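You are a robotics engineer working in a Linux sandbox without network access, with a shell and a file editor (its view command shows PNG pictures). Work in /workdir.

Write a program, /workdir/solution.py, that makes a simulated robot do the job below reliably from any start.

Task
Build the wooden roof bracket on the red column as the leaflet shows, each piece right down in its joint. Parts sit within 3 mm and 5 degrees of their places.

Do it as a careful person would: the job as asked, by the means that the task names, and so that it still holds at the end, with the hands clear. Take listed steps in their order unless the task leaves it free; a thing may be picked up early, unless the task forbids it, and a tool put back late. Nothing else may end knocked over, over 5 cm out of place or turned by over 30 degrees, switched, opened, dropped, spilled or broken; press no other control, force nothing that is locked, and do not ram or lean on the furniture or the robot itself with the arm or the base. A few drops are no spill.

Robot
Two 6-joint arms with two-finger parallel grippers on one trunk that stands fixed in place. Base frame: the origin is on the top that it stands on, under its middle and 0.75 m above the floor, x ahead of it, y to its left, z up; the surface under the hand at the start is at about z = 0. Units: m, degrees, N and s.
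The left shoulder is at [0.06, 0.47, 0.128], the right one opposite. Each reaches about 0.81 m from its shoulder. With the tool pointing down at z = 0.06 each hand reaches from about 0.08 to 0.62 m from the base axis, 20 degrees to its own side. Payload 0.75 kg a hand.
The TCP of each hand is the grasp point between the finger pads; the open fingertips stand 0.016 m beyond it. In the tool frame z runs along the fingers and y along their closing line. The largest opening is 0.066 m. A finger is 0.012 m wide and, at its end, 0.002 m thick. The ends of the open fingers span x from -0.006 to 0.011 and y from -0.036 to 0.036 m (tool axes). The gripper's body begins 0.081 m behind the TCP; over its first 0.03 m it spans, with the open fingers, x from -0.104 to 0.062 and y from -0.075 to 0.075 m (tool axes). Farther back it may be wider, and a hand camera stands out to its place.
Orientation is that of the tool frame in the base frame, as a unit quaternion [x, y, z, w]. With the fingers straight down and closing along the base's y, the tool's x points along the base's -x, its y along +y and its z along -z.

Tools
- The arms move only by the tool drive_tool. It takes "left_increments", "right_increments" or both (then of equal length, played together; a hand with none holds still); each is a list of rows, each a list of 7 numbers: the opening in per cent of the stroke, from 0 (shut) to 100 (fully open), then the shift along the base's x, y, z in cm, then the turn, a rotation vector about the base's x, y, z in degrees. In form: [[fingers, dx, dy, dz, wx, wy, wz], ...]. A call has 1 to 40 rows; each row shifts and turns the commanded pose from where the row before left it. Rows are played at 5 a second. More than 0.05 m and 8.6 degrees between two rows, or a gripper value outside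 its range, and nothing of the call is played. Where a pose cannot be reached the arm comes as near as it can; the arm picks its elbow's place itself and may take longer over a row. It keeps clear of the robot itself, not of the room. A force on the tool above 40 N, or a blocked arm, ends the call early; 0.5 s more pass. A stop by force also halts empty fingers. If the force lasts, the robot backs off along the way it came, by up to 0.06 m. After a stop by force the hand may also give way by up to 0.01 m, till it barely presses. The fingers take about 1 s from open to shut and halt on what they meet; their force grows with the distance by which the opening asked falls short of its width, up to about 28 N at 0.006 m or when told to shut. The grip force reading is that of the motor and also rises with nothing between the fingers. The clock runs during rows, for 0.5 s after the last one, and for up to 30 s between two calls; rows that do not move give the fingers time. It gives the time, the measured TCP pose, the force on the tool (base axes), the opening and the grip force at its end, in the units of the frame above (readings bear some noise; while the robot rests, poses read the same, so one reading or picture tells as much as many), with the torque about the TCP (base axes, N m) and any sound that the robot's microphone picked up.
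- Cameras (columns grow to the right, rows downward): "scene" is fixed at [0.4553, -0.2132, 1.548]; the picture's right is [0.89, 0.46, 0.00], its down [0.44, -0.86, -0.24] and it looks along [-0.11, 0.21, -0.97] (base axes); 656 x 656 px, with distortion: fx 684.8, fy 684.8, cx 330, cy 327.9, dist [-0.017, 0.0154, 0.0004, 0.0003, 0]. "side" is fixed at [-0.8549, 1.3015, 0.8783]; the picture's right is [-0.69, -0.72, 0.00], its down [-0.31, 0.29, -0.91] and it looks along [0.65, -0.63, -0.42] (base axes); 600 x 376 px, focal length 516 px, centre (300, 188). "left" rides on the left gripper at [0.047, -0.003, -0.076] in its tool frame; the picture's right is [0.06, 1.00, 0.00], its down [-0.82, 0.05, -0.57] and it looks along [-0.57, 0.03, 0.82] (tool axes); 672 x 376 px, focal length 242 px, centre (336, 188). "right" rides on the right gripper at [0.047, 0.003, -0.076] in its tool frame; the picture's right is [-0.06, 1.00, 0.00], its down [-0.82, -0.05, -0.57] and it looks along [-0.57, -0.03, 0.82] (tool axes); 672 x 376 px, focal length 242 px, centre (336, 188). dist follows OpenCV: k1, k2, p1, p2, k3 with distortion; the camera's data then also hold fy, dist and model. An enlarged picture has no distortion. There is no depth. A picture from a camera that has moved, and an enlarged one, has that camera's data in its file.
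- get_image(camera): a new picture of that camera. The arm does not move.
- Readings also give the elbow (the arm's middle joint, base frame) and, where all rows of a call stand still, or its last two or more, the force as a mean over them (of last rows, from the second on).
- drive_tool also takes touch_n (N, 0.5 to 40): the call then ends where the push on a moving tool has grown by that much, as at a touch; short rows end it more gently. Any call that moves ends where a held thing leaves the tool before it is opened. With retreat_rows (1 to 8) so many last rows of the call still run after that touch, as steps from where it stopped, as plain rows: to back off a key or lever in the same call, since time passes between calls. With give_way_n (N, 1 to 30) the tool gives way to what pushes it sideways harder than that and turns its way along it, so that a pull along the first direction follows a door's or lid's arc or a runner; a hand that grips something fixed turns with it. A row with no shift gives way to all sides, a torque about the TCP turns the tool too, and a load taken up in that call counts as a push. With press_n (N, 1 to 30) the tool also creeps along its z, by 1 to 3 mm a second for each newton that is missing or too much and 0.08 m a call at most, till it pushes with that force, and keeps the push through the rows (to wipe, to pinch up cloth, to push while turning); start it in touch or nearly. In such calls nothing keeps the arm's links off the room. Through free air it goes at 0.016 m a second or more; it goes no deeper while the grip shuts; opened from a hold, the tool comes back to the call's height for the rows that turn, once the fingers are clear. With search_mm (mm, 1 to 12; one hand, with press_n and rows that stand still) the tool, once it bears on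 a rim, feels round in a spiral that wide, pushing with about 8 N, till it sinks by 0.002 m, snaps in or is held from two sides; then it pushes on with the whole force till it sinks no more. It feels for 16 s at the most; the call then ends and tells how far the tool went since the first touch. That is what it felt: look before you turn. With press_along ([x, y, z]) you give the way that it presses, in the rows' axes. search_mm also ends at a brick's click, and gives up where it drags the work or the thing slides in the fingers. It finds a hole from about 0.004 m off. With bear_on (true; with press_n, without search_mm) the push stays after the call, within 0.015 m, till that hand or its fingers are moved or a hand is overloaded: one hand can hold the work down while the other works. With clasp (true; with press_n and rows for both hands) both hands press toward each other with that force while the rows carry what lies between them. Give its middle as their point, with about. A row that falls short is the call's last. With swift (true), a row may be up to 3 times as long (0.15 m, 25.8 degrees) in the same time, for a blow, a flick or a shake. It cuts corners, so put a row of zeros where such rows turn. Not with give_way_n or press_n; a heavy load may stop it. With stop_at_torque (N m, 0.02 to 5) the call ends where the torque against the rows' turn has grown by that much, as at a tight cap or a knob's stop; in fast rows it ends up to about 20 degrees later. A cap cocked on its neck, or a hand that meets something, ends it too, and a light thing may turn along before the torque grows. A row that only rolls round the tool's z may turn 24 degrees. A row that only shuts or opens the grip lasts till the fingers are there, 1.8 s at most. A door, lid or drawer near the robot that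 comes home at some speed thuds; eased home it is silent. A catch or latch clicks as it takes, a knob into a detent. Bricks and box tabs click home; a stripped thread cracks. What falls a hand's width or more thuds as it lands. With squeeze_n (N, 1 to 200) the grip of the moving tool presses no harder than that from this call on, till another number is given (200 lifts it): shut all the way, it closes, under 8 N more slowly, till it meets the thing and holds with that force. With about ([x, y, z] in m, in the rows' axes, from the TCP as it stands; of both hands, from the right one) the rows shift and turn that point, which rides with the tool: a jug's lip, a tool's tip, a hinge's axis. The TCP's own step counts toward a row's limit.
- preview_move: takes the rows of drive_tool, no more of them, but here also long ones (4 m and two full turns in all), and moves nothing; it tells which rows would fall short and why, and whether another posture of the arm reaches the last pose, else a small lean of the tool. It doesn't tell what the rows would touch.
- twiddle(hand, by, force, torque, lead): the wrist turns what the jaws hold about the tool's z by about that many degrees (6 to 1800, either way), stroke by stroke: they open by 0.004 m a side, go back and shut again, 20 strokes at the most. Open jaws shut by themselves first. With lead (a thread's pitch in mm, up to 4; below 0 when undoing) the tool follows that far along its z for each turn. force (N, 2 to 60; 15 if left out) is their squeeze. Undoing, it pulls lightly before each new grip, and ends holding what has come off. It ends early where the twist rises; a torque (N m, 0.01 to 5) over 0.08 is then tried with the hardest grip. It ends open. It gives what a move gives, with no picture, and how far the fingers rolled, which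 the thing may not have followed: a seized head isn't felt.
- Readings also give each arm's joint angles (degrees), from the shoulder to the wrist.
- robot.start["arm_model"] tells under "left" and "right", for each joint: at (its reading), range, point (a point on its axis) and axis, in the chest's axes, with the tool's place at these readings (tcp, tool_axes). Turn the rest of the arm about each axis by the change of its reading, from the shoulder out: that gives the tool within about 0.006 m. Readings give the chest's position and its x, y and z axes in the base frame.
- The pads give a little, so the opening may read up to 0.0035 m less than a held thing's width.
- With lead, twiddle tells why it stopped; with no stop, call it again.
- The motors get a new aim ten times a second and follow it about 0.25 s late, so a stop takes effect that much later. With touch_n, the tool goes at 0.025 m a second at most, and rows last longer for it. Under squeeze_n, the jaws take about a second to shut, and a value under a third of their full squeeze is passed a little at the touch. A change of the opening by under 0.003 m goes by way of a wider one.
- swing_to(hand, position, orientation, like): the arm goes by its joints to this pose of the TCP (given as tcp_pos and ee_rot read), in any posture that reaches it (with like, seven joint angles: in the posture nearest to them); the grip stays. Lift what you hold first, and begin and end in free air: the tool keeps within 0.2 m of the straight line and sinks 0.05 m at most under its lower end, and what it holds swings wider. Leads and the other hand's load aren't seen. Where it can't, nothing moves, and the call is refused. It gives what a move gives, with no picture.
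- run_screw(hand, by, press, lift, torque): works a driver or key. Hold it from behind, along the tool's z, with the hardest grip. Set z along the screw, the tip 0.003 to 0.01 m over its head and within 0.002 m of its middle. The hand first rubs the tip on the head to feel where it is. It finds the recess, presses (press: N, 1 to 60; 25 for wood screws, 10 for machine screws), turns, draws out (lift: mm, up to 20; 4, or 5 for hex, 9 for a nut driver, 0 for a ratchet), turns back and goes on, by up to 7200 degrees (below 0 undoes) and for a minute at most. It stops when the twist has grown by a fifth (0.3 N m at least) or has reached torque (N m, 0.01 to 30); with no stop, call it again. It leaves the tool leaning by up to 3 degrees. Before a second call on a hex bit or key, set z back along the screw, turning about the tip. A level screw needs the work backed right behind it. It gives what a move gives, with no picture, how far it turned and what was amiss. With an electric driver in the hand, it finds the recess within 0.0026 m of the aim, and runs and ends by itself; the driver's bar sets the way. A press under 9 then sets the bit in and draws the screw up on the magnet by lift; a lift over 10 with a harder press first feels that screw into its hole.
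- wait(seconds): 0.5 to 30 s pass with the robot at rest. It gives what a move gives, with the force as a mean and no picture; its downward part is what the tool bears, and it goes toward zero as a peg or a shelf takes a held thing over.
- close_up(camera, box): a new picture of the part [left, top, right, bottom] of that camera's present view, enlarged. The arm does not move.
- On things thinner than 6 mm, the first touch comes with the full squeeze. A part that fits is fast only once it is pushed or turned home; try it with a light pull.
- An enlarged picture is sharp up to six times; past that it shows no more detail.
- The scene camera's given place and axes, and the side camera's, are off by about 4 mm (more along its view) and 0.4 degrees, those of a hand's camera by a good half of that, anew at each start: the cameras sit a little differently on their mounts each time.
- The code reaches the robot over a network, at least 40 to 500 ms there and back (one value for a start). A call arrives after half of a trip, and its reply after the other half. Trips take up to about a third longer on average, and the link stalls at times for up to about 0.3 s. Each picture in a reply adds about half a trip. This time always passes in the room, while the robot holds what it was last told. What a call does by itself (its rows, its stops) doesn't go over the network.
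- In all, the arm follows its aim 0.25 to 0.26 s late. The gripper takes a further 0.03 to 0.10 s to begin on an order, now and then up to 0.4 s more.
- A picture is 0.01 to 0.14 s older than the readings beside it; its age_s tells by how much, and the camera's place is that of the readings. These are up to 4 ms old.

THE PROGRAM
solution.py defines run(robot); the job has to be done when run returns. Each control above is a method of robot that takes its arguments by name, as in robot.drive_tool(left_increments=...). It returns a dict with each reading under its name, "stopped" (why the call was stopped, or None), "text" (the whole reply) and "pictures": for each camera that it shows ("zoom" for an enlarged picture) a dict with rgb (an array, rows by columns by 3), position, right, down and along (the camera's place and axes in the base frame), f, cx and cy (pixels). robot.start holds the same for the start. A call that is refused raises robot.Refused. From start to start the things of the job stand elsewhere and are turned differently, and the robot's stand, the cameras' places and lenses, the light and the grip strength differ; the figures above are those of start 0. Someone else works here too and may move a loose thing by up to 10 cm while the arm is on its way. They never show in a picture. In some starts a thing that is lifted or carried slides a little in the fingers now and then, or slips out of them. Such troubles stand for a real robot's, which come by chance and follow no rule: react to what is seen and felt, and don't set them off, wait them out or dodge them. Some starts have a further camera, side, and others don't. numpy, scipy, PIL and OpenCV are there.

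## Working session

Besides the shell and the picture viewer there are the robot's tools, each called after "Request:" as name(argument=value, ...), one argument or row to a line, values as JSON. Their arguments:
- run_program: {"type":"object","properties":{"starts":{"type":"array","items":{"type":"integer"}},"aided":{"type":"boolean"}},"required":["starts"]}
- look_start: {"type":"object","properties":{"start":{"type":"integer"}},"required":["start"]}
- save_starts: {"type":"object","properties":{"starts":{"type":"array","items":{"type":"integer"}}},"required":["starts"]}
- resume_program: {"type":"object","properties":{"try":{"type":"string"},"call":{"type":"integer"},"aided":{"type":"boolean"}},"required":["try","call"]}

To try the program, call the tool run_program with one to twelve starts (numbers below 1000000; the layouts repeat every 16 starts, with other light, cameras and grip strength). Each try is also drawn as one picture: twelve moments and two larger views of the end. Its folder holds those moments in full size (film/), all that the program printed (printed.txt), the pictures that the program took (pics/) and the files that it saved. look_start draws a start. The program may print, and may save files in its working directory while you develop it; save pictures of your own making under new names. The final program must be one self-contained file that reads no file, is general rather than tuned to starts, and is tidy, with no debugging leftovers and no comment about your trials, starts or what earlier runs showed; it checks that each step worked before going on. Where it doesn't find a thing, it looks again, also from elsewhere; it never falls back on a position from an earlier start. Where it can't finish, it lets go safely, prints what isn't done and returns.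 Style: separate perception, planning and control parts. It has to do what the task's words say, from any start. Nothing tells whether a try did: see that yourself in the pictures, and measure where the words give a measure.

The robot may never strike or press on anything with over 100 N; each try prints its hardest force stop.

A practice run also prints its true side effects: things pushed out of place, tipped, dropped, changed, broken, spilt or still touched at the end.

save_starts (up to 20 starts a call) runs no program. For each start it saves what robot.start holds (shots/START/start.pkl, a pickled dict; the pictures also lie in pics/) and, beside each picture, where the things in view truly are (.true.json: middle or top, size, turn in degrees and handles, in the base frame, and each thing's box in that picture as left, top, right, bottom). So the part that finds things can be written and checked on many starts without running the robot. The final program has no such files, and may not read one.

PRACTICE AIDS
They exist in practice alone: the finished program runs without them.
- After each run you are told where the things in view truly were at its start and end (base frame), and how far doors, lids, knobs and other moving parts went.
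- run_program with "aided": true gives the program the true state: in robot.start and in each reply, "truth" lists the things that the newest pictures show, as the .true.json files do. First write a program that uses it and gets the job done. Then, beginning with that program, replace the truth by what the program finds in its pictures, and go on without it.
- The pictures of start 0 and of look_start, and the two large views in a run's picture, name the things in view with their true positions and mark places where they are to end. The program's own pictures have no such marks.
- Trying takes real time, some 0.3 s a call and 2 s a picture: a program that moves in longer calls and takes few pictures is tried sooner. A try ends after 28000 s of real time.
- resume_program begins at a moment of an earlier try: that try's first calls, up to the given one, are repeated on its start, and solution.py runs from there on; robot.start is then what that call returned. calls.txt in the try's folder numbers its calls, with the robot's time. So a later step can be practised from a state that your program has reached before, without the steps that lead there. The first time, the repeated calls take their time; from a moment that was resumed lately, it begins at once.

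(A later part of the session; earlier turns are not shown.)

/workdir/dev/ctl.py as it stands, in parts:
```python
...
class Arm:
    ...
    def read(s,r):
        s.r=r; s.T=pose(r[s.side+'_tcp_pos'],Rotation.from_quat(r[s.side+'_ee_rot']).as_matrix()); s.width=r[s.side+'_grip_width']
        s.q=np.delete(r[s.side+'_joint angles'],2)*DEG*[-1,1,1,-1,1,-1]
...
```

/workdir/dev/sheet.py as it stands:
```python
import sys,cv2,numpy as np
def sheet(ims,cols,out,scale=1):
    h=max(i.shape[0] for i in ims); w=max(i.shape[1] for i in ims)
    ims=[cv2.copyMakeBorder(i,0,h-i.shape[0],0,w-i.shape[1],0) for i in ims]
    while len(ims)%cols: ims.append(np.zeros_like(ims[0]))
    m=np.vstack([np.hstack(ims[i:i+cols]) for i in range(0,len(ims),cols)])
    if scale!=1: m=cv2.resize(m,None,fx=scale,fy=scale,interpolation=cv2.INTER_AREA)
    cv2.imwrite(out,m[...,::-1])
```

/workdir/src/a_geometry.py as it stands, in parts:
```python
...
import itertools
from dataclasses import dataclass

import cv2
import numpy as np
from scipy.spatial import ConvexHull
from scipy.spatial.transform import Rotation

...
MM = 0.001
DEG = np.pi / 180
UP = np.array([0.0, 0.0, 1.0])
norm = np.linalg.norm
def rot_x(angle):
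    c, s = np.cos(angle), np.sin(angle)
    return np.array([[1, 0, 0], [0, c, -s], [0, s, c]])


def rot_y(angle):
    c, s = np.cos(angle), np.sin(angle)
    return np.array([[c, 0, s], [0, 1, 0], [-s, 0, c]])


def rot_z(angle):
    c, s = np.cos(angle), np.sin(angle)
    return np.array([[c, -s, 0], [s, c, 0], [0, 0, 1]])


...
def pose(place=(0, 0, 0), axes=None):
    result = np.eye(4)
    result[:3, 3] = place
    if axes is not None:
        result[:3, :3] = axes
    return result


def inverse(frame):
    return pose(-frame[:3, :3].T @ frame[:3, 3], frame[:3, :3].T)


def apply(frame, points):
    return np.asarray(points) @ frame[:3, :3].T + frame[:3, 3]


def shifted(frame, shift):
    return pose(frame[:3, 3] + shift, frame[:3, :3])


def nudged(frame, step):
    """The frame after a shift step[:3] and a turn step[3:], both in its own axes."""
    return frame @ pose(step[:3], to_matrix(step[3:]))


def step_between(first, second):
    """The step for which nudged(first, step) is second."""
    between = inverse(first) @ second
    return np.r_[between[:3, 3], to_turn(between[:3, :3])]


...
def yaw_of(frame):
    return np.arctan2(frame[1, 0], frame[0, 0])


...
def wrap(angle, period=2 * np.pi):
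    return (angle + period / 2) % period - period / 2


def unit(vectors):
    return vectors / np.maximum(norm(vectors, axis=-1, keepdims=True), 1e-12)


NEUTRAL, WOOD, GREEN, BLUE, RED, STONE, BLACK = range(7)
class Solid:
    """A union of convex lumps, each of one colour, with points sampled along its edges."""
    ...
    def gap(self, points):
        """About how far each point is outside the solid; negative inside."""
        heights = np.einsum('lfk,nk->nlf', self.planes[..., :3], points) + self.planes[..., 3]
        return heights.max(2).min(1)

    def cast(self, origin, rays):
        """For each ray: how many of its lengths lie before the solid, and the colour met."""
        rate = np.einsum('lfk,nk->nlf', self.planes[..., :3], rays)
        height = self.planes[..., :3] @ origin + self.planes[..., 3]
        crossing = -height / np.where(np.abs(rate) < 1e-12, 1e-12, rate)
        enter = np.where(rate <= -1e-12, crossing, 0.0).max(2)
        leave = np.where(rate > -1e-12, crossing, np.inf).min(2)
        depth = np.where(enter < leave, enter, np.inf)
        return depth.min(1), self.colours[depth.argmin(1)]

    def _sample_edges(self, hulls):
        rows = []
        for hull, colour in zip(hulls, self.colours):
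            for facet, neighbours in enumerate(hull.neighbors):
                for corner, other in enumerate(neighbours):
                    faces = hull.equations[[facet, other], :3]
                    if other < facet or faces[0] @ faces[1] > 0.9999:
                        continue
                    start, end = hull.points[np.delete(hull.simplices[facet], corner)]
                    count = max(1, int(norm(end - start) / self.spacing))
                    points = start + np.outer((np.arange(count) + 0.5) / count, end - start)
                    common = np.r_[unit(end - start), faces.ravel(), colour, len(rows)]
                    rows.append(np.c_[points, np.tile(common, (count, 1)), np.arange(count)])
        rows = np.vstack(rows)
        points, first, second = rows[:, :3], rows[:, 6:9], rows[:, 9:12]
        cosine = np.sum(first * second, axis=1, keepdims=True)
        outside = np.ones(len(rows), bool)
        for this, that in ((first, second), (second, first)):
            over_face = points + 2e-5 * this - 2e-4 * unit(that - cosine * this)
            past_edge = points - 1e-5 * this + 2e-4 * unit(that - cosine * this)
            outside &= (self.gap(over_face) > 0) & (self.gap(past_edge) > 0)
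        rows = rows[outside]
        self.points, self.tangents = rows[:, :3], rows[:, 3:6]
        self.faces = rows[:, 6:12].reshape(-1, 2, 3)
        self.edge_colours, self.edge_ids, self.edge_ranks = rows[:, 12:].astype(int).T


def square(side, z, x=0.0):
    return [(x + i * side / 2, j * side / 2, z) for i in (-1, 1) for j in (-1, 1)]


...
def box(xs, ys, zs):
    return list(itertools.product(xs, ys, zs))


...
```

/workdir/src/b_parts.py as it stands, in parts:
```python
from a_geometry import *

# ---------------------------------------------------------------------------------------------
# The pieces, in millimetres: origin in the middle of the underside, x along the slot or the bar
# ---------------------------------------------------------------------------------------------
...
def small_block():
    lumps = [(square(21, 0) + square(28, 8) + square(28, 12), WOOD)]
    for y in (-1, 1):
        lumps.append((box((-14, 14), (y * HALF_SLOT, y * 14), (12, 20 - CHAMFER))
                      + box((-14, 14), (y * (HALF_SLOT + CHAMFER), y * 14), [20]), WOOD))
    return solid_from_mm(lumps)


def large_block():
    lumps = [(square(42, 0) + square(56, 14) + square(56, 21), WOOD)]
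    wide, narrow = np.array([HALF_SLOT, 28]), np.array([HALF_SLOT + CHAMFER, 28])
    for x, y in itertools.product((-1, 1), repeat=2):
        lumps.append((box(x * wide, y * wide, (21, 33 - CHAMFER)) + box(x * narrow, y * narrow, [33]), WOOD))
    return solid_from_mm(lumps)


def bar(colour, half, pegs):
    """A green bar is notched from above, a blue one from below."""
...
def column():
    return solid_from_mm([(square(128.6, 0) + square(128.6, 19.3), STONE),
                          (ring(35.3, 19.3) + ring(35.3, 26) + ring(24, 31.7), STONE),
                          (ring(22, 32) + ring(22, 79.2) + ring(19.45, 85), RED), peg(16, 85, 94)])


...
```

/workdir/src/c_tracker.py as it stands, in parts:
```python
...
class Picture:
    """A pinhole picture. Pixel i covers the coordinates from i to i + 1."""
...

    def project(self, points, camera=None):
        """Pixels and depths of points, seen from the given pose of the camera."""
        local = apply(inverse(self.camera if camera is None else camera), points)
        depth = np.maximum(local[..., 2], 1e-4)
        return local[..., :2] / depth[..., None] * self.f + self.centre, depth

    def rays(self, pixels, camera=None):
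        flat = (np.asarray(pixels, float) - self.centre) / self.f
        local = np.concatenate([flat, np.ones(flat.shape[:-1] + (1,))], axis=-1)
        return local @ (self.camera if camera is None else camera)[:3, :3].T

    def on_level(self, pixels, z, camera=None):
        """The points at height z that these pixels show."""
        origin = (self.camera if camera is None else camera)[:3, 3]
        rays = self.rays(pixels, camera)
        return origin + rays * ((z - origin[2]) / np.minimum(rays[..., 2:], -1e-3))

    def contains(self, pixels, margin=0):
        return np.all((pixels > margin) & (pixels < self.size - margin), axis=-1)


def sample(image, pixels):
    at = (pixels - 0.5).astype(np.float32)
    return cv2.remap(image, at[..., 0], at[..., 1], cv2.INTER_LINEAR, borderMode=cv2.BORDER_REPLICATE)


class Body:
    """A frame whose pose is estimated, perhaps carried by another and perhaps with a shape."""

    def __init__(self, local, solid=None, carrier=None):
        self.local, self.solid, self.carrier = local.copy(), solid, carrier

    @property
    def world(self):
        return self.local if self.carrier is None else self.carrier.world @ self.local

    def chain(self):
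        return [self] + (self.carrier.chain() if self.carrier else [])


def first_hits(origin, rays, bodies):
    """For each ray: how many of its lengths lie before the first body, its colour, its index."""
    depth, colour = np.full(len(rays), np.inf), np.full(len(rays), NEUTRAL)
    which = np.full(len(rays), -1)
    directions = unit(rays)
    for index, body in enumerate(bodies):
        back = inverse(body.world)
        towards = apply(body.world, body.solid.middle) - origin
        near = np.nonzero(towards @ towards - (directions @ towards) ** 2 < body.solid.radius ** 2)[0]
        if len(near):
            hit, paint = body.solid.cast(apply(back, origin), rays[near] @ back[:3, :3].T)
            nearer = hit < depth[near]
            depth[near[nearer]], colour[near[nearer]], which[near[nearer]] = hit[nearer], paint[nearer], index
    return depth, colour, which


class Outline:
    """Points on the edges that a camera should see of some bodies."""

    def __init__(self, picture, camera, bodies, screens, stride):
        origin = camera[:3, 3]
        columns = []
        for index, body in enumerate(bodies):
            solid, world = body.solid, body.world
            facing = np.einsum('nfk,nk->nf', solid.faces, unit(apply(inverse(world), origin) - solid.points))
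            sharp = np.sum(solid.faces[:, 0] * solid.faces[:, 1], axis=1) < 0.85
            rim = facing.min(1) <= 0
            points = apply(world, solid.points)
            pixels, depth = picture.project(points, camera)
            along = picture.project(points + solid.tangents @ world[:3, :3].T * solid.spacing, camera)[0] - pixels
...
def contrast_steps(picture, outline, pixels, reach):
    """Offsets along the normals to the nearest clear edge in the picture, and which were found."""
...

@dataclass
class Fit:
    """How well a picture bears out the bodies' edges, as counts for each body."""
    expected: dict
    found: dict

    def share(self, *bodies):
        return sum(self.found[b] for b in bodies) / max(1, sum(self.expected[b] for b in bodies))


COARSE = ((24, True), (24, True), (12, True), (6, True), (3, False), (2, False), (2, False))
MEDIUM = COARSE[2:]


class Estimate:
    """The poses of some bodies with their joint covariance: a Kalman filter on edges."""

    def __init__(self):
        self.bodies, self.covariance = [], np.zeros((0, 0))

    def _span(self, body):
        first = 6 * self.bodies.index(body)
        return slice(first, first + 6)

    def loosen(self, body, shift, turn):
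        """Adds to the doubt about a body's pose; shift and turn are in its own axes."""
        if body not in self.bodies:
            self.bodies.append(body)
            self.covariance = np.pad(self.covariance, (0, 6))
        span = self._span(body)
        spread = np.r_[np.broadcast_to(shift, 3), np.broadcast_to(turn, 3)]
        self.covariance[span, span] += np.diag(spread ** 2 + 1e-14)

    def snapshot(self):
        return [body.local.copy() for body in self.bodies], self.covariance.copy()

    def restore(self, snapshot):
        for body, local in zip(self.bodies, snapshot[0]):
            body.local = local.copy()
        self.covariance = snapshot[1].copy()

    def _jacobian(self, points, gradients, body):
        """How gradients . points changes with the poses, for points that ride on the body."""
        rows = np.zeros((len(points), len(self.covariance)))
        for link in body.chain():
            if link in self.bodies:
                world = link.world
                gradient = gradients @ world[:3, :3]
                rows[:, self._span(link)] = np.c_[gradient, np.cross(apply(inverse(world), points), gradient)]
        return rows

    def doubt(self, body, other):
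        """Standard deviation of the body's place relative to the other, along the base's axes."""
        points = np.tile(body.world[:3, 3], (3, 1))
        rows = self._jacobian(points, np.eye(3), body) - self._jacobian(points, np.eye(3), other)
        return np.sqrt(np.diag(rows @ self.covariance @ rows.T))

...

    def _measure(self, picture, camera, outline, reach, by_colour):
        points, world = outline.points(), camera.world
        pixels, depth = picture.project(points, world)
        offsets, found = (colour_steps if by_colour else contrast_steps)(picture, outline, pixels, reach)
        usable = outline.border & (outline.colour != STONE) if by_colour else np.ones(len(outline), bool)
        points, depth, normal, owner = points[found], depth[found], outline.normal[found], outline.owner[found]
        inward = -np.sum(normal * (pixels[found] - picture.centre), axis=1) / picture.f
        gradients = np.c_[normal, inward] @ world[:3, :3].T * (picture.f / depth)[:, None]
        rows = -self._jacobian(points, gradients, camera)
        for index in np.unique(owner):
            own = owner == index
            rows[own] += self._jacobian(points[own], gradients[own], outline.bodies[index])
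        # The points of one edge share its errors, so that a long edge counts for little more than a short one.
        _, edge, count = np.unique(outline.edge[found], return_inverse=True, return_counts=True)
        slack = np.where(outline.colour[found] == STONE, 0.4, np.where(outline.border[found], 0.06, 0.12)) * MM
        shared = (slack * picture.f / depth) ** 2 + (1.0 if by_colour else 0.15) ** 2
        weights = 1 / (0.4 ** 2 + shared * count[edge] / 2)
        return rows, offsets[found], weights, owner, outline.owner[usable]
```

```bash
cd /workdir; python3 - <<'EOF'
s=open('src/a_geometry.py').read()
s=s.replace('''def square(side, z, x=0.0):''','''class Body:
    """A frame, perhaps carried by another and perhaps with a shape."""

    def __init__(self, local, solid=None, carrier=None):
        self.local, self.solid, self.carrier = local.copy(), solid, carrier

    @property
    def world(self):
        return self.local if self.carrier is None else self.carrier.world @ self.local

    @property
    def middle(self):
        return apply(self.world, self.solid.middle)

    def chain(self):
        return [self] + (self.carrier.chain() if self.carrier else [])

    def hand_to(self, carrier):
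        """Changes the carrier and keeps the pose."""
        self.local = self.world if carrier is None else inverse(carrier.world) @ self.world
        self.carrier = carrier


def square(side, z, x=0.0):''')
s=s.replace("from dataclasses import dataclass\n","from dataclasses import dataclass\nfrom functools import cached_property\n")
s=s.replace('''    def _sample_edges(self, hulls):''','''    @cached_property
    def skin(self):
        """Points all over the surface, the closer together the thinner the lump."""
        points = []
        for corners in self.lumps:
            hull = ConvexHull(corners)
            spacing = np.clip(hull.volume ** (1 / 3) / 3.5, 3.5 * MM, 16 * MM)
            dense = [corners]
            for triangle in corners[hull.simplices]:
                count = int(2 * norm(triangle - np.roll(triangle, 1, axis=0), axis=1).max() / spacing) + 1
                shares = [(i, j, count - i - j) for i in range(count + 1) for j in range(count + 1 - i)]
                dense.append(np.array(shares) / count @ triangle)
            dense = np.vstack(dense)
            points += [corners, dense[np.unique(np.round(dense / spacing), axis=0, return_index=True)[1]]]
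        return np.vstack(points)

    def _sample_edges(self, hulls):''')
s=s.replace("heights = np.einsum('lfk,nk->nlf', self.planes[..., :3], points) + self.planes[..., 3]\n        return heights.max(2).min(1)","return (self.planes[..., :3] @ points.T + self.planes[..., 3:]).max(1).min(0)")
s=s.replace('''        rate = np.einsum('lfk,nk->nlf', self.planes[..., :3], rays)
        height = self.planes[..., :3] @ origin + self.planes[..., 3]
        crossing = -height / np.where(np.abs(rate) < 1e-12, 1e-12, rate)
        enter = np.where(rate <= -1e-12, crossing, 0.0).max(2)
        leave = np.where(rate > -1e-12, crossing, np.inf).min(2)
        depth = np.where(enter < leave, enter, np.inf)
        return depth.min(1), self.colours[depth.argmin(1)]''','''        rate = self.planes[..., :3] @ rays.T
        height = self.planes @ np.r_[origin, 1]
        crossing = -height[..., None] / np.where(np.abs(rate) < 1e-12, 1e-12, rate)
        enter = np.where(rate <= -1e-12, crossing, 0.0).max(1)
        leave = np.where(rate > -1e-12, crossing, np.inf).min(1)
        depth = np.where(enter < leave, enter, np.inf)
        return depth.min(0), self.colours[depth.argmin(0)]''')
open('src/a_geometry.py','w').write(s)

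s=open('src/c_tracker.py').read()
s=s.replace("from a_geometry import *","from b_parts import *")
a=s.index("class Body:"); b=s.index("def first_hits"); s=s[:a]+s[b:]
s=s.replace("towards = apply(body.world, body.solid.middle) - origin","towards = body.middle - origin")
a=s.index("@dataclass\nclass Fit:"); b=s.index("    def _jacobian"); c=s.index("    def doubt"); d=s.index("    def _measure")
s=s[:a]+'''# The stages of a fit: how many pixels to search, and whether by colour or by contrast.
COARSE = ((24, True), (24, True), (12, True), (6, True), (3, False), (2, False), (2, False))
MEDIUM = COARSE[2:]
FINE = ((5, True), (3, False), (2, False), (2, False))


class Fit:
    """Adjusts the poses of some bodies till their edges lie on those in the pictures."""

    def __init__(self):
        self.bodies, self.homes, self.stiffness = [], [], []
        self.covariance, self.expected, self.found = None, {}, {}

    def free(self, body, shift, turn, axes=np.eye(3), home=None):
        """Lets a body stray from its home by about so much, along and about the given axes."""
        own = body.world[:3, :3].T @ axes
        self.bodies.append(body)
        self.homes.append(body.local.copy() if home is None else home)
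        self.stiffness += [own / np.broadcast_to(spread, 3) ** 2 @ own.T for spread in (shift, turn)]
        return self

    def run(self, views, bodies, stages=MEDIUM):
        prior = weight = block_diag(*self.stiffness)
        self.expected, self.found = dict.fromkeys(bodies, 0), dict.fromkeys(bodies, 0)
        for number, (reach, by_colour) in enumerate(stages):
            if number == 0 or stages[number - 1] != stages[number]:
                outlines = [Outline(view, bodies, 8 if by_colour else 5) for view in views]
            terms = [self._measure(view, outline, reach, by_colour)
                     for view, outline in zip(views, outlines) if len(outline)]
            if not terms:
                break
            rows, offsets, weights, owner, expected = map(np.concatenate, zip(*terms))
            strayed = np.concatenate([step_between(home, body.local) for home, body in zip(self.homes, self.bodies)])
            step = np.zeros(len(strayed))
            for scale in np.geomspace(reach / 2, max(0.6, reach / 6), 4):
                trust = weights / (1 + ((offsets - rows @ step) / scale) ** 2) ** 2
                weight = prior + rows.T @ (rows * trust[:, None])
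                step = np.linalg.solve(weight, rows.T @ (trust * offsets) - prior @ strayed)
            for body, own in zip(self.bodies, step.reshape(-1, 6)):
                body.local = nudged(body.local, own)
            good = np.abs(offsets - rows @ step) < (2.5 if by_colour else 1.2)
            for index, body in enumerate(bodies):
                self.expected[body] = int(np.sum(expected == index))
                self.found[body] = int(np.sum(good & (owner == index)))
        self.covariance = np.linalg.inv(weight)
        return self

    def share(self, *bodies):
        """How much of these bodies' edges the pictures bear out, from 0 to 1."""
        return sum(self.found[body] for body in bodies) / (3 + sum(self.expected[body] for body in bodies))

'''+s[c:d]+s[b:c]+s[d:]
s=s.replace('''        rows = np.zeros((len(points), len(self.covariance)))
''','''        rows = np.zeros((len(points), len(self.bodies), 6))
''').replace('''                rows[:, self._span(link)] = np.c_[gradient, np.cross(apply(inverse(world), points), gradient)]
        return rows''','''                rows[:, self.bodies.index(link)] = np.c_[gradient, np.cross(apply(inverse(world), points), gradient)]
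        return rows.reshape(len(points), 6 * len(self.bodies))''')
s=s.replace('''    def _measure(self, picture, camera, outline, reach, by_colour):
        points, world = outline.points(), camera.world
''','''    def _measure(self, view, outline, reach, by_colour):
        picture, camera = view.picture, view.camera
        points, world = outline.points(), camera.world
''')
s=s.replace('''class Outline:
    """Points on the edges that a camera should see of some bodies."""

    def __init__(self, picture, camera, bodies, screens, stride):
        origin = camera[:3, 3]
''','''@dataclass
class View:
    """A picture, the body that is its camera, and bodies that only stand in the way."""
    picture: Picture
    camera: Body
    screens: list

    @property
    def origin(self):
        return self.camera.world[:3, 3]

    def project(self, points):
        return self.picture.project(points, self.camera.world)[0]

    def on_level(self, pixels, z):
        """The points at height z that these pixels show."""
        rays = self.picture.rays(pixels, self.camera.world)
        return self.origin + rays * ((z - self.origin[2]) / np.minimum(rays[..., 2:], -1e-3))

    def cover(self, body, others):
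        """How much of the body should be in sight, and how much of that has its colour (0 to 1)."""
        points = apply(body.world, body.solid.skin)
        pixels = self.project(points)
        _, colour, which = first_hits(self.origin, points - self.origin, [body] + others + self.screens)
        seen = self.picture.contains(pixels) & (which == 0) & (colour != STONE)
        if not seen.any():
            return 0.0, 0.0
        agree = [sample(self.picture.paint(own), pixels[None, seen & (colour == own)]).sum()
                 for own in np.unique(colour[seen])]
        return seen.mean(), sum(agree) / seen.sum()


class Outline:
    """Points on the edges that a camera should see of some bodies."""

    def __init__(self, view, bodies, stride):
        picture, camera, screens = view.picture, view.camera.world, view.screens
        origin = camera[:3, 3]
''')
a=s.index("    def on_level(self, pixels, z, camera=None):"); b=s.index("    def contains"); s=s[:a]+s[b:]
s=s.replace('''    def project(self, points, camera=None):
        """Pixels and depths of points, seen from the given pose of the camera."""
        local = apply(inverse(self.camera if camera is None else camera), points)''','''    def project(self, points, camera):
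        """Pixels and depths of points, seen from the given pose of the camera."""
        local = apply(inverse(camera), points)''').replace("def rays(self, pixels, camera=None):","def rays(self, pixels, camera):").replace("(self.camera if camera is None else camera)[:3, :3].T","camera[:3, :3].T")
open('src/c_tracker.py','w').write(s)
s=open('src/a_geometry.py').read()
s=s.replace("from scipy.spatial import ConvexHull\n","from scipy.linalg import block_diag\nfrom scipy.spatial import ConvexHull\n")
open('src/a_geometry.py','w').write(s)

s=open('src/b_parts.py').read()
s=s.replace('''# ---------------------------------------------------------------------------------------------
# The hand, in''','''@dataclass(eq=False)
class Kind:
    name: str
    solid: Solid
    colour: int
    symmetry: int        # in how many turns about its z it looks the same
    toppled: tuple       # the turns that lay it on its other faces

    def rests(self, toppled):
        """Its poses on a surface at z = 0, with its middle over the origin."""
        turns = (np.eye(3),) + (self.toppled if toppled else ())
        return [pose(np.r_[-(turn @ self.solid.middle)[:2], -(self.solid.corners @ turn[2]).min()], turn)
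                for turn in turns]


class Piece(Body):
    def __init__(self, kind, local):
        super().__init__(local, kind.solid)
        self.kind = kind


ROLLED = (rot_x(90 * DEG), rot_x(180 * DEG))
COLUMN = Kind('column', column(), RED, 4, ())
LARGE = Kind('large block', large_block(), WOOD, 4, ROLLED + (rot_x(63.4 * DEG),))
SMALL = Kind('small block', small_block(), WOOD, 2, ROLLED + (rot_x(66.4 * DEG), rot_y(90 * DEG), rot_y(66.4 * DEG)))
BARS = [[Kind(name.format(word), bar(colour, half, pegs), colour, 2, ROLLED)
         for word, colour in (('green', GREEN), ('blue', BLUE))]
        for name, half, pegs in (('short {} arm', 62, True), ('long {} arm', 100, True), ('{} beam', 122, False))]

# The leaflet is an A3 sheet that leans back; its origin is in the middle of its lower edge.
SHEET = np.array([(0, 210, 0), (0, -210, 0), (148, -210, 257), (148, 210, 257)]) * MM
LEAFLET = Solid([(np.vstack([SHEET, SHEET[:2] + [185 * MM, 0, 0]]), NEUTRAL)], spacing=None)


# ---------------------------------------------------------------------------------------------
# The hand, in''')
open('src/b_parts.py','w').write(s)
EOF
cat > src/d_finder.py <<'EOF'
from c_tracker import *

# ---------------------------------------------------------------------------------------------
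# Finding things without knowing where they are
# ---------------------------------------------------------------------------------------------

AREA_LOW, AREA_HIGH = np.array([-0.06, -0.62]), np.array([0.74, 0.82])
CELL = 2 * MM
AREA = np.stack(np.meshgrid(*(np.arange(a, b, CELL) for a, b in zip(AREA_LOW, AREA_HIGH)), indexing='ij'), axis=-1)
MID_LEVEL = 14 * MM


def to_cells(points):
    return (np.asarray(points)[..., :2] - AREA_LOW) / CELL


def stitched(tiles):
    """One picture's data from close-ups of the same camera."""
    f = min(tile['f'] for tile in tiles)
    corners = [(np.array([[0, 0], tile['rgb'].shape[1::-1]]) - [tile['cx'], tile['cy']]) * f / tile['f']
               for tile in tiles]
    low, high = np.floor(np.min(corners, axis=(0, 1))), np.ceil(np.max(corners, axis=(0, 1)))
    rgb = np.zeros((*(high - low).astype(int)[::-1], 3), np.uint8)
    for tile, corner in zip(tiles, corners):
        scale = f / tile['f']
        warp = np.c_[np.eye(2) * scale, corner[0] - low + (scale - 1) / 2]
        cv2.warpAffine(np.asarray(tile['rgb']), warp, rgb.shape[1::-1], rgb, cv2.INTER_LINEAR, cv2.BORDER_TRANSPARENT)
    return dict(tiles[0], rgb=rgb, f=f, cx=-low[0], cy=-low[1])


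def fill_hull(image, points, value):
    """Fills the convex hull of points, given as (column, row)."""
    fixed = np.round(np.clip(points, -2e4, 2e4) * 16).astype(np.int32)
    cv2.fillConvexPoly(image, cv2.convexHull(fixed), value, cv2.LINE_8, 4)


class Overhead:
    """A view redrawn as a map of the table, cell by cell as in AREA."""

    def __init__(self, view, known, level=MID_LEVEL):
        self.view, self.level = view, level
        self.pixels = view.project(np.dstack([AREA, np.full(AREA.shape[:2], level)]))
        self.light = sample(view.picture.smooth, self.pixels).mean(2)
        inside = view.picture.contains(self.pixels, 2)
        self.hidden = np.zeros(AREA.shape[:2], np.uint8)
        for body in known + view.screens:
            for lump in body.solid.lumps:
                fill_hull(self.hidden, to_cells(self.shadow(apply(body.world, lump)))[:, ::-1], 1)
        self.open = inside & (cv2.dilate(self.hidden, np.ones((3, 3), np.uint8)) == 0)
        self.paints = {colour: sample(view.picture.paint(colour), self.pixels) * self.open
                       for colour in (WOOD, GREEN, BLUE, RED)}
        table = np.percentile(self.light[self.open], 60) if self.open.any() else 0.0
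        self.bare = self.open & (self.light > 0.3 * table) & (sum(self.paints.values()) < 0.5)

    def shadow(self, points):
        """Where the points seem to lie on the map."""
        origin = self.view.origin
        return origin + (points - origin) * (origin[2] - self.level) / np.maximum(origin[2] - points[:, 2:], 0.01)

    def stamp(self, kind, frame, centre, half):
        """The silhouette of a piece, in a square of cells round a centre."""
        image = np.zeros((2 * half + 1, 2 * half + 1), np.float32)
        for lump in itertools.compress(kind.solid.lumps, kind.solid.colours == kind.colour):
            fill_hull(image, (self.shadow(apply(frame, lump))[:, 1::-1] - centre[1::-1]) / CELL + half, 1.0)
        return image

    def guesses(self, blob, kind, toppled):
        """For each way that the piece may lie: how well its best place explains the blob, and that pose."""
        evidence = np.where(blob, self.paints[kind.colour], np.where(self.bare, -1.0, 0.0)).astype(np.float32)
        cells = np.argwhere(blob)
        low, high = cells.min(0), cells.max(0) + 1
        centre = np.r_[AREA_LOW + cells.mean(0) * CELL, 0.0]
        half = int(1.6 * kind.solid.radius / CELL)
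        room = 0 if kind.colour != RED else half
        patch = np.pad(evidence, half + room)[low[0]:high[0] + 2 * (half + room), low[1]:high[1] + 2 * (half + room)]
        for number, rest in enumerate(kind.rests(toppled)):
            period = 2 * np.pi / (1 if number else kind.symmetry)
            for yaw in np.linspace(0, period, int(period * kind.solid.radius / (6 * MM)) + 1, endpoint=False):
                frame = pose(centre + 2 * MM * UP, rot_z(yaw)) @ rest
                stamp = self.stamp(kind, frame, centre, half)
                scores = cv2.matchTemplate(patch, stamp, cv2.TM_CCORR)
                best = np.array(np.unravel_index(scores.argmax(), scores.shape))
                shift = np.r_[AREA_LOW + (low + best - room) * CELL, 0.0] - centre
                yield scores.max() - 0.1 * stamp.sum(), Piece(kind, shifted(frame, shift))

    def identify(self, blob, kinds, known, toppled, slack):
        """The piece that a blob shows, with the share of its edges that bear it out."""
        guesses = [guess for kind in kinds for guess in self.guesses(blob, kind, toppled)]
        top = max(score for score, _ in guesses)
        best, best_share = None, 0.0
        for score, piece in guesses:
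            if top > 0 and score > (0.7 if piece.kind.solid.radius < 50 * MM else 0.92) * top:
                fit = Fit().free(piece, (0.01, 0.01, slack * MM), (slack * DEG / 2, slack * DEG / 2, 10 * DEG))
                share = fit.run([View(self.view.picture, self.view.camera, self.view.screens + known)],
                                [piece], FINE).share(piece)
                if share > best_share:
                    best, best_share = piece, share
        return best, best_share


def find_pieces(view, kinds, known, toppled=False, slack=1.0):
    """The pieces of these kinds that lie on the table in full sight, and the map with what is left over.

    The known bodies are not found again. Slack grows with the doubt about the camera's pose.
    """
    overhead, found = Overhead(view, known), []
    for colour in {kind.colour for kind in kinds}:
        own = [kind for kind in kinds if kind.colour == colour]
        untried = overhead.paints[colour] > 0.5
        while True:
            joined = cv2.morphologyEx(untried.astype(np.uint8), cv2.MORPH_CLOSE, np.ones((3, 3), np.uint8))
            labels = cv2.connectedComponents(joined)[1]
            sizes = np.bincount(labels[untried], minlength=1)
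            if sizes.max() * CELL ** 2 < (20 * MM) ** 2:
                break
            blob = untried & (labels == sizes.argmax())
            piece, share = overhead.identify(blob, own, known + found, toppled, slack)
            if piece:
                seen, agree = view.cover(piece, known + found)
                DEBUG.append((piece.kind.name, share, seen, agree, piece.world[:3, 3]))
            if piece and share > 0.45 and seen * agree > 0.6:
                found.append(piece)
                explained = np.zeros(blob.shape, np.uint8)
                fill_hull(explained, to_cells(overhead.shadow(apply(piece.world, piece.solid.corners)))[:, ::-1], 1)
                blob = cv2.dilate(explained, np.ones((3, 3), np.uint8)) > 0
                for paint in overhead.paints.values():
                    paint[blob] = 0
            untried &= ~blob
    return found, overhead


def find_leaflet(view):
    """The leaflet: the outline of a leaning sheet that is lighter inside, with print on it."""
    light = np.log(view.picture.smooth.mean(2) + 5)
    pixel = norm(view.origin - [0.5, 0, 0.1]) / view.picture.f
    paper = cv2.GaussianBlur(light, (0, 0), 2 * MM / pixel)
    ink = cv2.GaussianBlur(np.minimum(np.abs(light - paper), 0.2), (0, 0), 12 * MM / pixel)
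    shares = np.linspace(0.03, 0.97, 10)[:, None]
    rim = np.vstack([SHEET[i - 1] + shares * (SHEET[i] - SHEET[i - 1]) for i in range(4)])
    inward = np.repeat([unit(SHEET[(i + 1) % 4] - SHEET[i]) for i in range(4)], len(shares), axis=0)
    face = SHEET.mean(0) + 0.6 * (rim - SHEET.mean(0))

    def scores(places, yaw, width):
        def at(image, points):
            return sample(image, view.project(places[:, None] + points @ rot_z(yaw).T))
        step = np.clip(at(paper, rim + width * inward) - at(paper, rim - width * inward), -0.1, 0.2)
        return step.mean(1) + 2 * at(ink, face).mean(1)

    best = np.array([0.55, 0.1, 0.0])
    for reach, step in (((0.2, 0.4, 30 * DEG), 8 * MM), ((0.012, 0.012, 3 * DEG), 2 * MM)):
        xs, ys = (np.arange(-extent, extent, step) for extent in reach[:2])
        places = np.array(box(best[0] + xs, best[1] + ys, [0.0]))
        yaws = best[2] + np.arange(-reach[2], reach[2], step / 0.25)
        table = np.array([scores(places, yaw, step + 2 * MM) for yaw in yaws])
        turn, place = np.unravel_index(table.argmax(), table.shape)
        best = np.r_[places[place, :2], yaws[turn]]
    return Body(pose((*best[:2], 0), rot_z(best[2])), LEAFLET)
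DEBUG = []
EOF
cat > dev/viz.py <<'EOF'
import sys; sys.path.insert(0,'/workdir/src'); sys.path.insert(0,'/workdir/dev')
from c_tracker import *
from sheet import sheet
def overlay(view,bodies,k=1,gain=1.3):
    picture=view.picture
    im=np.clip(cv2.resize(picture.rgb,None,fx=k,fy=k,interpolation=cv2.INTER_CUBIC)*gain,0,255).astype(np.uint8)
    o=Outline(view,bodies,5)
    if len(o):
        px=view.project(o.points()); off,f=contrast_steps(picture,o,px,2)
        for p,ff,of in zip(px,f,off):
            c=(0,255,255) if ff and abs(of)<1.2 else (255,0,255)
            cv2.circle(im,(int((p[0]*k-.5)*8),int((p[1]*k-.5)*8)),8 if k>1 else 6,c,-1,cv2.LINE_AA,3)
    return im
EOF
cat > dev/test_find.py <<'EOF'
from viz import *
from d_finder import *
import pickle,glob,json,time
np.set_printoptions(precision=3,suppress=True,linewidth=220)
ims=[]
for f in sorted(glob.glob('/workdir/runs/01[67]_start*/out.pkl')):
    s=int(f.split('start')[1].split('/')[0])
    if len(sys.argv)>1 and str(s) not in sys.argv[1:]: continue
    o=pickle.load(open(f,'rb')); t0=time.time()
    truth=json.load(open(f'/workdir/shots/{s}/pics/000_scene.true.json'))['things']
    pic=Picture(stitched([d for b,d in o['tiles']]),np.zeros(2)); view=View(pic,Body(pic.camera),[])
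    px=view.project(np.dstack([AREA,AREA[...,0]*0])[30:300:4,50:-50:4]); ok=pic.contains(px); l=sample(pic.smooth,px).mean(2)[ok]; pic.grey=np.median(sample(pic.tints,px)[ok][l>.7*np.median(l)],axis=0)
    leaf=find_leaflet(view); t1=time.time(); DEBUG.clear()
    found,ov=find_pieces(view,[COLUMN,LARGE,SMALL]+sum(BARS,[]),[leaf]); t2=time.time()
    err=[]; bad=[]; left=list(truth)
    for p in found:
        t=min(left,key=lambda t:norm(p.middle-t['centre'])); d=(p.middle-t['centre'])/MM; dy=wrap(yaw_of(p.world)-t['yaw']*DEG,2*np.pi/p.kind.symmetry)/DEG
        if norm(d)>30 or p.kind.name not in t['name'] or abs(dy)>4: bad.append((p.kind.name,t['name'],d,round(dy)))
        else: err.append(np.r_[d,dy])
        if norm(d)<=30: left.remove(t)
    err=np.array(err); sh=[d[1] for d in DEBUG if d[1]>.45 and d[2]*d[3]>.6]
    print(s,'%.1f %.1f'%(t1-t0,t2-t1),leaf.world[:2,3],round(yaw_of(leaf.world)/DEG),'n',len(found),err.mean(0).round(1),err.std(0).round(1),'minshare %.2f'%min(sh),'BAD',bad,'MISS',[(t['name'],t['centre'][:2]) for t in left],'REJ',[(d[0],np.round(d[1:4],2),d[4][:2]) for d in DEBUG if not(d[1]>.45 and d[2]*d[3]>.6)])
    im=overlay(view,found); cv2.polylines(im,[view.project(apply(leaf.world,SHEET)).astype(np.int32)],True,(255,0,0),4); ims.append(cv2.resize(im,(420,420),interpolation=cv2.INTER_AREA) if len(sys.argv)==1 else im)
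sheet(ims,5 if len(sys.argv)==1 else 1,'/tmp/a.png')
EOF
cd dev; python3 test_find.py
```

```text
23 1.9 4.1 [0.466 0.14 ] 0 n 13 [-1.4 -7.7 -1.8  0.3] [1.1 3.2 2.2 0.9] minshare 0.72 BAD [] MISS [('model column', [0.242, 0.166]), ('long blue arm', [0.179, 0.682]), ('small block', [0.328, -0.335])] REJ [('small block', array([0.28, 0.91, 0.22]), array([0.29 , 0.214])), ('short blue arm', array([0.39, 0.9 , 0.48]), array([0.216, 0.668])), ('column', array([0.64, 0.55, 0.74]), array([0.239, 0.156]))]
24 1.8 3.2 [0.48  0.156] 0 n 13 [-0.6 -0.2 -1.1 -0.1] [1.7 1.2 2.1 0.3] minshare 0.69 BAD [] MISS [('model column', [0.327, 0.171]), ('small block', [0.047, -0.083]), ('small block', [0.017, 0.089])] REJ [('small block', array([0.85, 0.93, 0.55]), array([ 0.045, -0.083])), ('small block', array([0.3 , 0.93, 0.24]), array([0.363, 0.206])), ('column', array([0.81, 0.56, 0.77]), array([0.326, 0.169]))]
0 1.7 3.1 [0.516 0.132] 2 n 7 [ 3.6  8.5 -0.5  0.3] [0.4 0.9 1.7 0.7] minshare 0.71 BAD [] MISS [('model column', [0.341, 0.118]), ('short blue arm', [0.463, 0.146]), ('small block', [0.446, -0.214]), ('small block', [0.175, -0.175]), ('small block', [0.24, -0.269]), ('small block', [0.065, -0.271]), ('small block', [0.362, -0.116]), ('small block', [0.166, 0.131]), ('small block', [0.324, -0.384])] REJ [('small block', array([0.89, 0.88, 0.65]), array([0.17 , 0.137])), ('small block', array([0.93, 0.91, 0.61]), array([ 0.365, -0.108])), ('small block', array([0.87, 0.89, 0.58]), array([ 0.449, -0.206])), ('small block', array([0.67, 0.89, 0.58]), array([ 0.245, -0.26 ])), ('small block', array([0.74, 0.92, 0.58]), array([ 0.328, -0.376])), ('short blue arm', array([0.9 , 0.91, 0.52]), array([0.466, 0.153])), ('column', array([0.93, 0.52, 0.72]), array([0.344, 0.125]))]
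1 1.3 3.1 [0.46  0.052] 0 n 10 [-11.5   4.6   0.2  -0. ] [1.6 0.7 2.  0.6] minshare 0.74 BAD [] MISS [('model column', [0.293, 0.042]), ('short green arm', [0.278, 0.408]), ('short blue arm', [0.281, 0.27]), ('long green arm', [0.28, 0.316]), ('small block', [0.168, 0.017]), ('small block', [0.094, -0.189])] REJ [('small block', array([0.75, 0.91, 0.59]), array([0.157, 0.021])), ('small block', array([0.76, 0.93, 0.6 ]), array([ 0.082, -0.185])), ('long green arm', array([0.9 , 0.86, 0.62]), array([0.27 , 0.321])), ('short green arm', array([0.88, 0.91, 0.66]), array([0.269, 0.414])), ('short blue arm', array([0.44, 0.9 , 0.53]), array([0.27 , 0.276])), ('column', array([0.9 , 0.56, 0.76]), array([0.282, 0.046]))]
10 1.6 3.3 [0.526 0.028] 0 n 10 [-1.3 -2.5 -0.6  0.4] [2.6 1.  1.8 0.4] minshare 0.63 BAD [] MISS [('model column', [0.36, -0.041]), ('short blue arm', [0.292, 0.346]), ('small block', [0.476, -0.051]), ('long blue arm', [0.347, 0.438]), ('small block', [0.117, -0.144]), ('small block', [0.212, 0.112])] REJ [('small block', array([0.7 , 0.92, 0.65]), array([ 0.117, -0.148])), ('small block', array([0.69, 0.9 , 0.59]), array([ 0.475, -0.053])), ('small block', array([0.32, 0.91, 0.31]), array([ 0.357, -0.046])), ('long blue arm', array([0.95, 0.91, 0.62]), array([0.342, 0.436])), ('short blue arm', array([0.91, 0.91, 0.51]), array([0.288, 0.344])), ('column', array([0.88, 0.51, 0.66]), array([ 0.358, -0.045]))]
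2 1.7 3.8 [ 0.518 -0.008] 0 n 12 [ -7.9 -12.8   0.2  -0.9] [3.7 1.6 1.9 0.4] minshare 0.71 BAD [] MISS [('model column', [0.328, -0.041]), ('small block', [0.06, -0.083]), ('long green arm', [0.345, 0.218]), ('long blue arm', [0.355, 0.41])] REJ [('small block', array([0.77, 0.92, 0.63]), array([ 0.052, -0.092])), ('long green arm', array([0.87, 0.89, 0.61]), array([0.341, 0.207])), ('long blue arm', array([0.91, 0.89, 0.58]), array([0.354, 0.399])), ('column', array([0.93, 0.56, 0.75]), array([ 0.32 , -0.053]))]
27 1.6 3.5 [0.54 0.19] 2 n 15 [-1.3  3.2  0.6 -0.2] [1.8 4.  1.7 0.5] minshare 0.73 BAD [] MISS [('model column', [0.326, 0.2])] REJ [('small block', array([0.27, 0.89, 0.26]), array([0.37 , 0.248])), ('column', array([0.93, 0.55, 0.81]), array([0.323, 0.201]))]
28 1.6 3.7 [0.532 0.032] 0 n 7 [13.  11.1  0.5 -0.2] [0.6 0.9 2.  0.4] minshare 0.73 BAD [] MISS [('model column', [0.317, -0.005]), ('short green arm', [0.355, 0.364]), ('short blue arm', [0.355, 0.226]), ('small block', [0.454, 0.014]), ('small block', [0.431, 0.081]), ('long green arm', [0.355, 0.272]), ('long blue arm', [0.355, 0.513]), ('green beam', [0.355, 0.18]), ('blue beam', [0.355, 0.318])] REJ [('small block', array([0.8 , 0.9 , 0.65]), array([0.444, 0.092])), ('small block', array([0.77, 0.9 , 0.6 ]), array([0.467, 0.025])), ('small block', array([0.36, 0.91, 0.26]), array([ 0.322, -0.014])), ('short green arm', array([0.27, 0.93, 0.48]), array([0.428, 0.186])), ('short green arm', array([0.59, 0.91, 0.46]), array([0.303, 0.19 ])), ('short green arm', array([0.48, 0.93, 0.4 ]), array([0.385, 0.282])), ('long blue arm', array([0.92, 0.88, 0.54]), array([0.367, 0.522])), ('short blue arm', array([0.6 , 0.91, 0.33]), array([0.427, 0.328])), ('column', array([0.85, 0.55, 0.63]), array([0.33 , 0.006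]))]
29 1.8 3.8 [ 0.496 -0.01 ] 0 n 11 [-13.5   1.1  -0.1  -0. ] [1.4 0.8 1.8 0.4] minshare 0.71 BAD [] MISS [('model column', [0.325, 0.038]), ('short blue arm', [0.337, 0.212]), ('small block', [0.073, -0.325]), ('small block', [0.334, -0.085]), ('small block', [0.11, -0.138])] REJ [('small block', array([0.77, 0.87, 0.69]), array([ 0.06 , -0.323])), ('small block', array([0.74, 0.92, 0.61]), array([ 0.32 , -0.084])), ('short blue arm', array([0.88, 0.9 , 0.49]), array([0.325, 0.213])), ('column', array([0.9 , 0.55, 0.72]), array([0.312, 0.039]))]
3 1.8 4.0 [ 0.46  -0.022] -3 n 11 [-10.2   9.   -0.4  -0.5] [2.4 1.1 2.  0.2] minshare 0.62 BAD [] MISS [('model column', [0.193, -0.005]), ('large block', [0.084, -0.277]), ('short blue arm', [0.219, 0.181]), ('small block', [0.175, -0.551]), ('small block', [0.097, -0.132])] REJ [('large block', array([0.76, 0.91, 0.64]), array([ 0.072, -0.268])), ('small block', array([0.83, 0.88, 0.6 ]), array([ 0.086, -0.123])), ('short blue arm', array([0.9 , 0.89, 0.6 ]), array([0.211, 0.192])), ('column', array([0.93, 0.55, 0.74]), array([0.182, 0.004]))]
4 1.9 3.9 [0.53  0.008] 1 n 12 [ 6.2 -2.5 -0.2 -0.5] [3.1 1.2 1.9 0.4] minshare 0.70 BAD [] MISS [('model column', [0.323, -0.05]), ('short blue arm', [0.337, 0.195]), ('small block', [0.076, -0.207]), ('small block', [0.053, -0.068])] REJ [('small block', array([0.68, 0.91, 0.59]), array([ 0.081, -0.207])), ('short blue arm', array([0.85, 0.93, 0.54]), array([0.346, 0.193])), ('column', array([0.95, 0.54, 0.74]), array([ 0.329, -0.052]))]
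5 1.8 3.6 [ 0.516 -0.002] 2 n 8 [ 1.5  1.1 -0.5  0.2] [1.8 1.5 1.8 0.4] minshare 0.66 BAD [] MISS [('model column', [0.342, -0.006]), ('large block', [0.142, -0.091]), ('short green arm', [0.423, 0.265]), ('short blue arm', [0.289, 0.116]), ('small block', [0.126, -0.176]), ('long blue arm', [0.355, 0.41]), ('small block', [0.357, -0.12]), ('small block', [0.456, -0.024])] REJ [('small block', array([0.32, 0.87, 0.6 ]), array([ 0.141, -0.11 ])), ('small block', array([0.83, 0.93, 0.56]), array([ 0.359, -0.118])), ('small block', array([0.85, 0.91, 0.57]), array([ 0.457, -0.023])), ('small block', array([0.74, 0.9 , 0.54]), array([ 0.129, -0.175])), ('short green arm', array([0.8 , 0.92, 0.63]), array([0.423, 0.265])), ('long blue arm', array([0.94, 0.86, 0.55]), array([0.354, 0.41 ]))]
6 1.6 3.6 [ 0.532 -0.036] 0 n 11 [16.2  5.5  0.  -0.2] [1.4 1.5 2.  0.3] minshare 0.73 BAD [] MISS [('model column', [0.305, -0.022]), ('large block', [0.282, -0.348]), ('small block', [0.327, -0.477]), ('small block', [0.091, -0.126]), ('small block', [0.209, -0.495])] REJ [('small block', array([0.77, 0.85, 0.65]), array([ 0.104, -0.122])), ('small block', array([0.68, 0.9 , 0.66]), array([ 0.341, -0.474])), ('small block', array([0.3 , 0.92, 0.24]), array([0.356, 0.015])), ('column', array([0.93, 0.56, 0.78]), array([ 0.32 , -0.017]))]
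9 1.8 4.0 [0.522 0.064] -4 n 12 [-0.7 -8.5  0.3 -0.2] [1.4 1.3 1.9 0.6] minshare 0.54 BAD [('short blue arm', 'blue beam', array([ 49.657, -26.005,   4.55 ]), 0)] MISS [('model column', [0.309, 0.064]), ('short blue arm', [0.377, 0.349]), ('long blue arm', [0.326, 0.493]), ('small block', [0.181, 0.145]), ('blue beam', [0.246, 0.61])] REJ [('small block', array([0.76, 0.91, 0.6 ]), array([0.18 , 0.138])), ('long blue arm', array([0.88, 0.86, 0.56]), array([0.329, 0.486])), ('short blue arm', array([0.91, 0.94, 0.52]), array([0.38 , 0.341])), ('column', array([0.92, 0.56, 0.77]), array([0.308, 0.056]))]
```

```bash
cd /workdir; python3 - <<'EOF'
s=open('src/c_tracker.py').read()
a=s.index("    def cover(self"); b=s.index("class Outline:")
s=s[:a]+'''    def cover(self, body, others):
        """How much of the body should be in sight, and how much of that has its colour (0 to 1)."""
        corners = self.project(apply(body.world, body.solid.corners))
        pixels = np.array(list(itertools.product(*np.linspace(corners.min(0), corners.max(0), 36).T)))
        rays = self.picture.rays(pixels, self.camera.world)
        depth, colour, _ = first_hits(self.origin, rays, [body])
        own = np.isfinite(depth) & (colour != STONE)
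        pixels, rays, depth, colour = pixels[own], rays[own], depth[own], colour[own]
        seen = self.picture.contains(pixels) & (first_hits(self.origin, rays, others + self.screens)[0] > depth)
        agree = sum(sample(self.picture.paint(paint), pixels[None, seen & (colour == paint)]).sum()
                    for paint in np.unique(colour[seen]))
        return seen.sum() / max(1, len(seen)), agree / max(1, seen.sum())


'''+s[b:]
open('src/c_tracker.py','w').write(s)
EOF
cat > dev/tint.py <<'EOF'
from viz import *
from d_finder import *
import pickle,glob,json,time
np.set_printoptions(precision=2,suppress=True,linewidth=220)
H=np.zeros((500,500,3),np.float32)
for f in sorted(glob.glob('/workdir/runs/01[67]_start*/out.pkl')):
    s=int(f.split('start')[1].split('/')[0]); o=pickle.load(open(f,'rb'))
    pic=Picture(stitched([d for b,d in o['tiles']]),np.zeros(2)); view=View(pic,Body(pic.camera),[])
    px=view.project(np.dstack([AREA,AREA[...,0]*0])[30:300:4,50:-50:4]); ok=pic.contains(px); l=sample(pic.smooth,px).mean(2)[ok]; pic.grey=np.median(sample(pic.tints,px)[ok][l>.7*np.median(l)],axis=0)
    leaf=find_leaflet(view)
    found,ov=find_pieces(view,[COLUMN,LARGE,SMALL]+sum(BARS,[]),[leaf]); M=np.zeros(pic.rgb.shape[:2],np.uint8)
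    for p in found:
        for l,c in zip(p.solid.lumps,p.solid.colours): fill_hull(M,view.project(apply(p.world,l)),int(c))
    T=pic.tints-pic.grey; out=[]
    for c,col in ((WOOD,(1,.6,0)),(GREEN,(0,1,0)),(BLUE,(0,.3,1)),(RED,(1,0,0)),(0,(.6,.6,.6))):
        m=cv2.erode((M==c).astype(np.uint8),np.ones((5,5)))>0
        if c==0:
            A=np.zeros_like(M); fill_hull(A,view.project(np.array(box((0,.5),(-.55,.7),(0,)))),1); fill_hull(A,view.project(apply(leaf.world,LEAFLET.corners)),0); m&=A>0
        if m.any():
            t=T[m]; out.append(np.median(t,0)); h=np.histogram2d(t[:,1],t[:,0],500,[[-1.25,1.25]]*2)[0]; H+=(h/h.sum())[...,None]*col
    print(s,len(found),pic.grey,int(np.median(pic.rgb[m])),*out)
im=np.clip(np.log1p(H*20000)*40,0,255).astype(np.uint8)
for v in np.arange(-1,1.01,.25): p=int((v+1.25)*200); im[p,::4]=128; im[::4,p]=128
sheet([im],1,'/tmp/a.png',1.5)
EOF
cd dev; python3 tint.py
```

```text
23 14 [ 0.04 -0.12] 162 [ 0.16 -0.26] [-0.61 -0.23] [-0.36  0.45] [ 0.94 -0.04] [-0.  0.]
24 15 [ 0.11 -0.17] 135 [ 0.15 -0.25] [-0.65 -0.22] [-0.4   0.54] [ 0.93 -0.05] [-0.  0.]
0 14 [ 0.03 -0.06] 114 [ 0.15 -0.21] [-0.54 -0.19] [-0.35  0.52] [0.62 0.  ] [-0.  0.]
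1 15 [ 0.12 -0.14] 107 [ 0.15 -0.24] [-0.68 -0.21] [-0.4   0.57] [ 0.88 -0.03] [-0.  0.]
10 15 [ 0.08 -0.15] 105 [ 0.15 -0.23] [-0.44 -0.15] [-0.31  0.51] [0.45 0.02] [-0.  0.]
2 16 [ 0.07 -0.09] 127 [ 0.15 -0.24] [-0.59 -0.19] [-0.38  0.55] [ 0.83 -0.02] [-0.  0.]
27 16 [ 0.1  -0.17] 123 [ 0.15 -0.24] [-0.64 -0.22] [-0.38  0.52] [ 0.94 -0.05] [-0.  0.]
28 12 [ 0.11 -0.15] 105 [ 0.15 -0.23] [-0.31 -0.1 ] [-0.24  0.45] [0.59 0.01] [-0.01  0.01]
29 15 [ 0.06 -0.12] 126 [ 0.15 -0.23] [-0.58 -0.19] [-0.33  0.52] [ 0.74 -0.  ] [-0.  0.]
3 15 [ 0.04 -0.1 ] 114 [ 0.14 -0.22] [-0.69 -0.21] [-0.4   0.56] [ 0.82 -0.01] [-0.  0.]
4 15 [ 0.03 -0.08] 119 [ 0.15 -0.24] [-0.58 -0.19] [-0.33  0.52] [ 0.75 -0.  ] [-0.  0.]
5 13 [ 0.04 -0.1 ] 127 [ 0.15 -0.23] [-0.48 -0.16] [-0.3   0.49] [-0.  0.]
6 14 [ 0.09 -0.14] 119 [ 0.15 -0.24] [-0.67 -0.23] [-0.4   0.56] [ 0.93 -0.04] [-0.  0.]
9 16 [ 0.06 -0.1 ] 110 [ 0.15 -0.24] [-0.61 -0.19] [-0.37  0.55] [ 0.82 -0.02] [-0.  0.]
```

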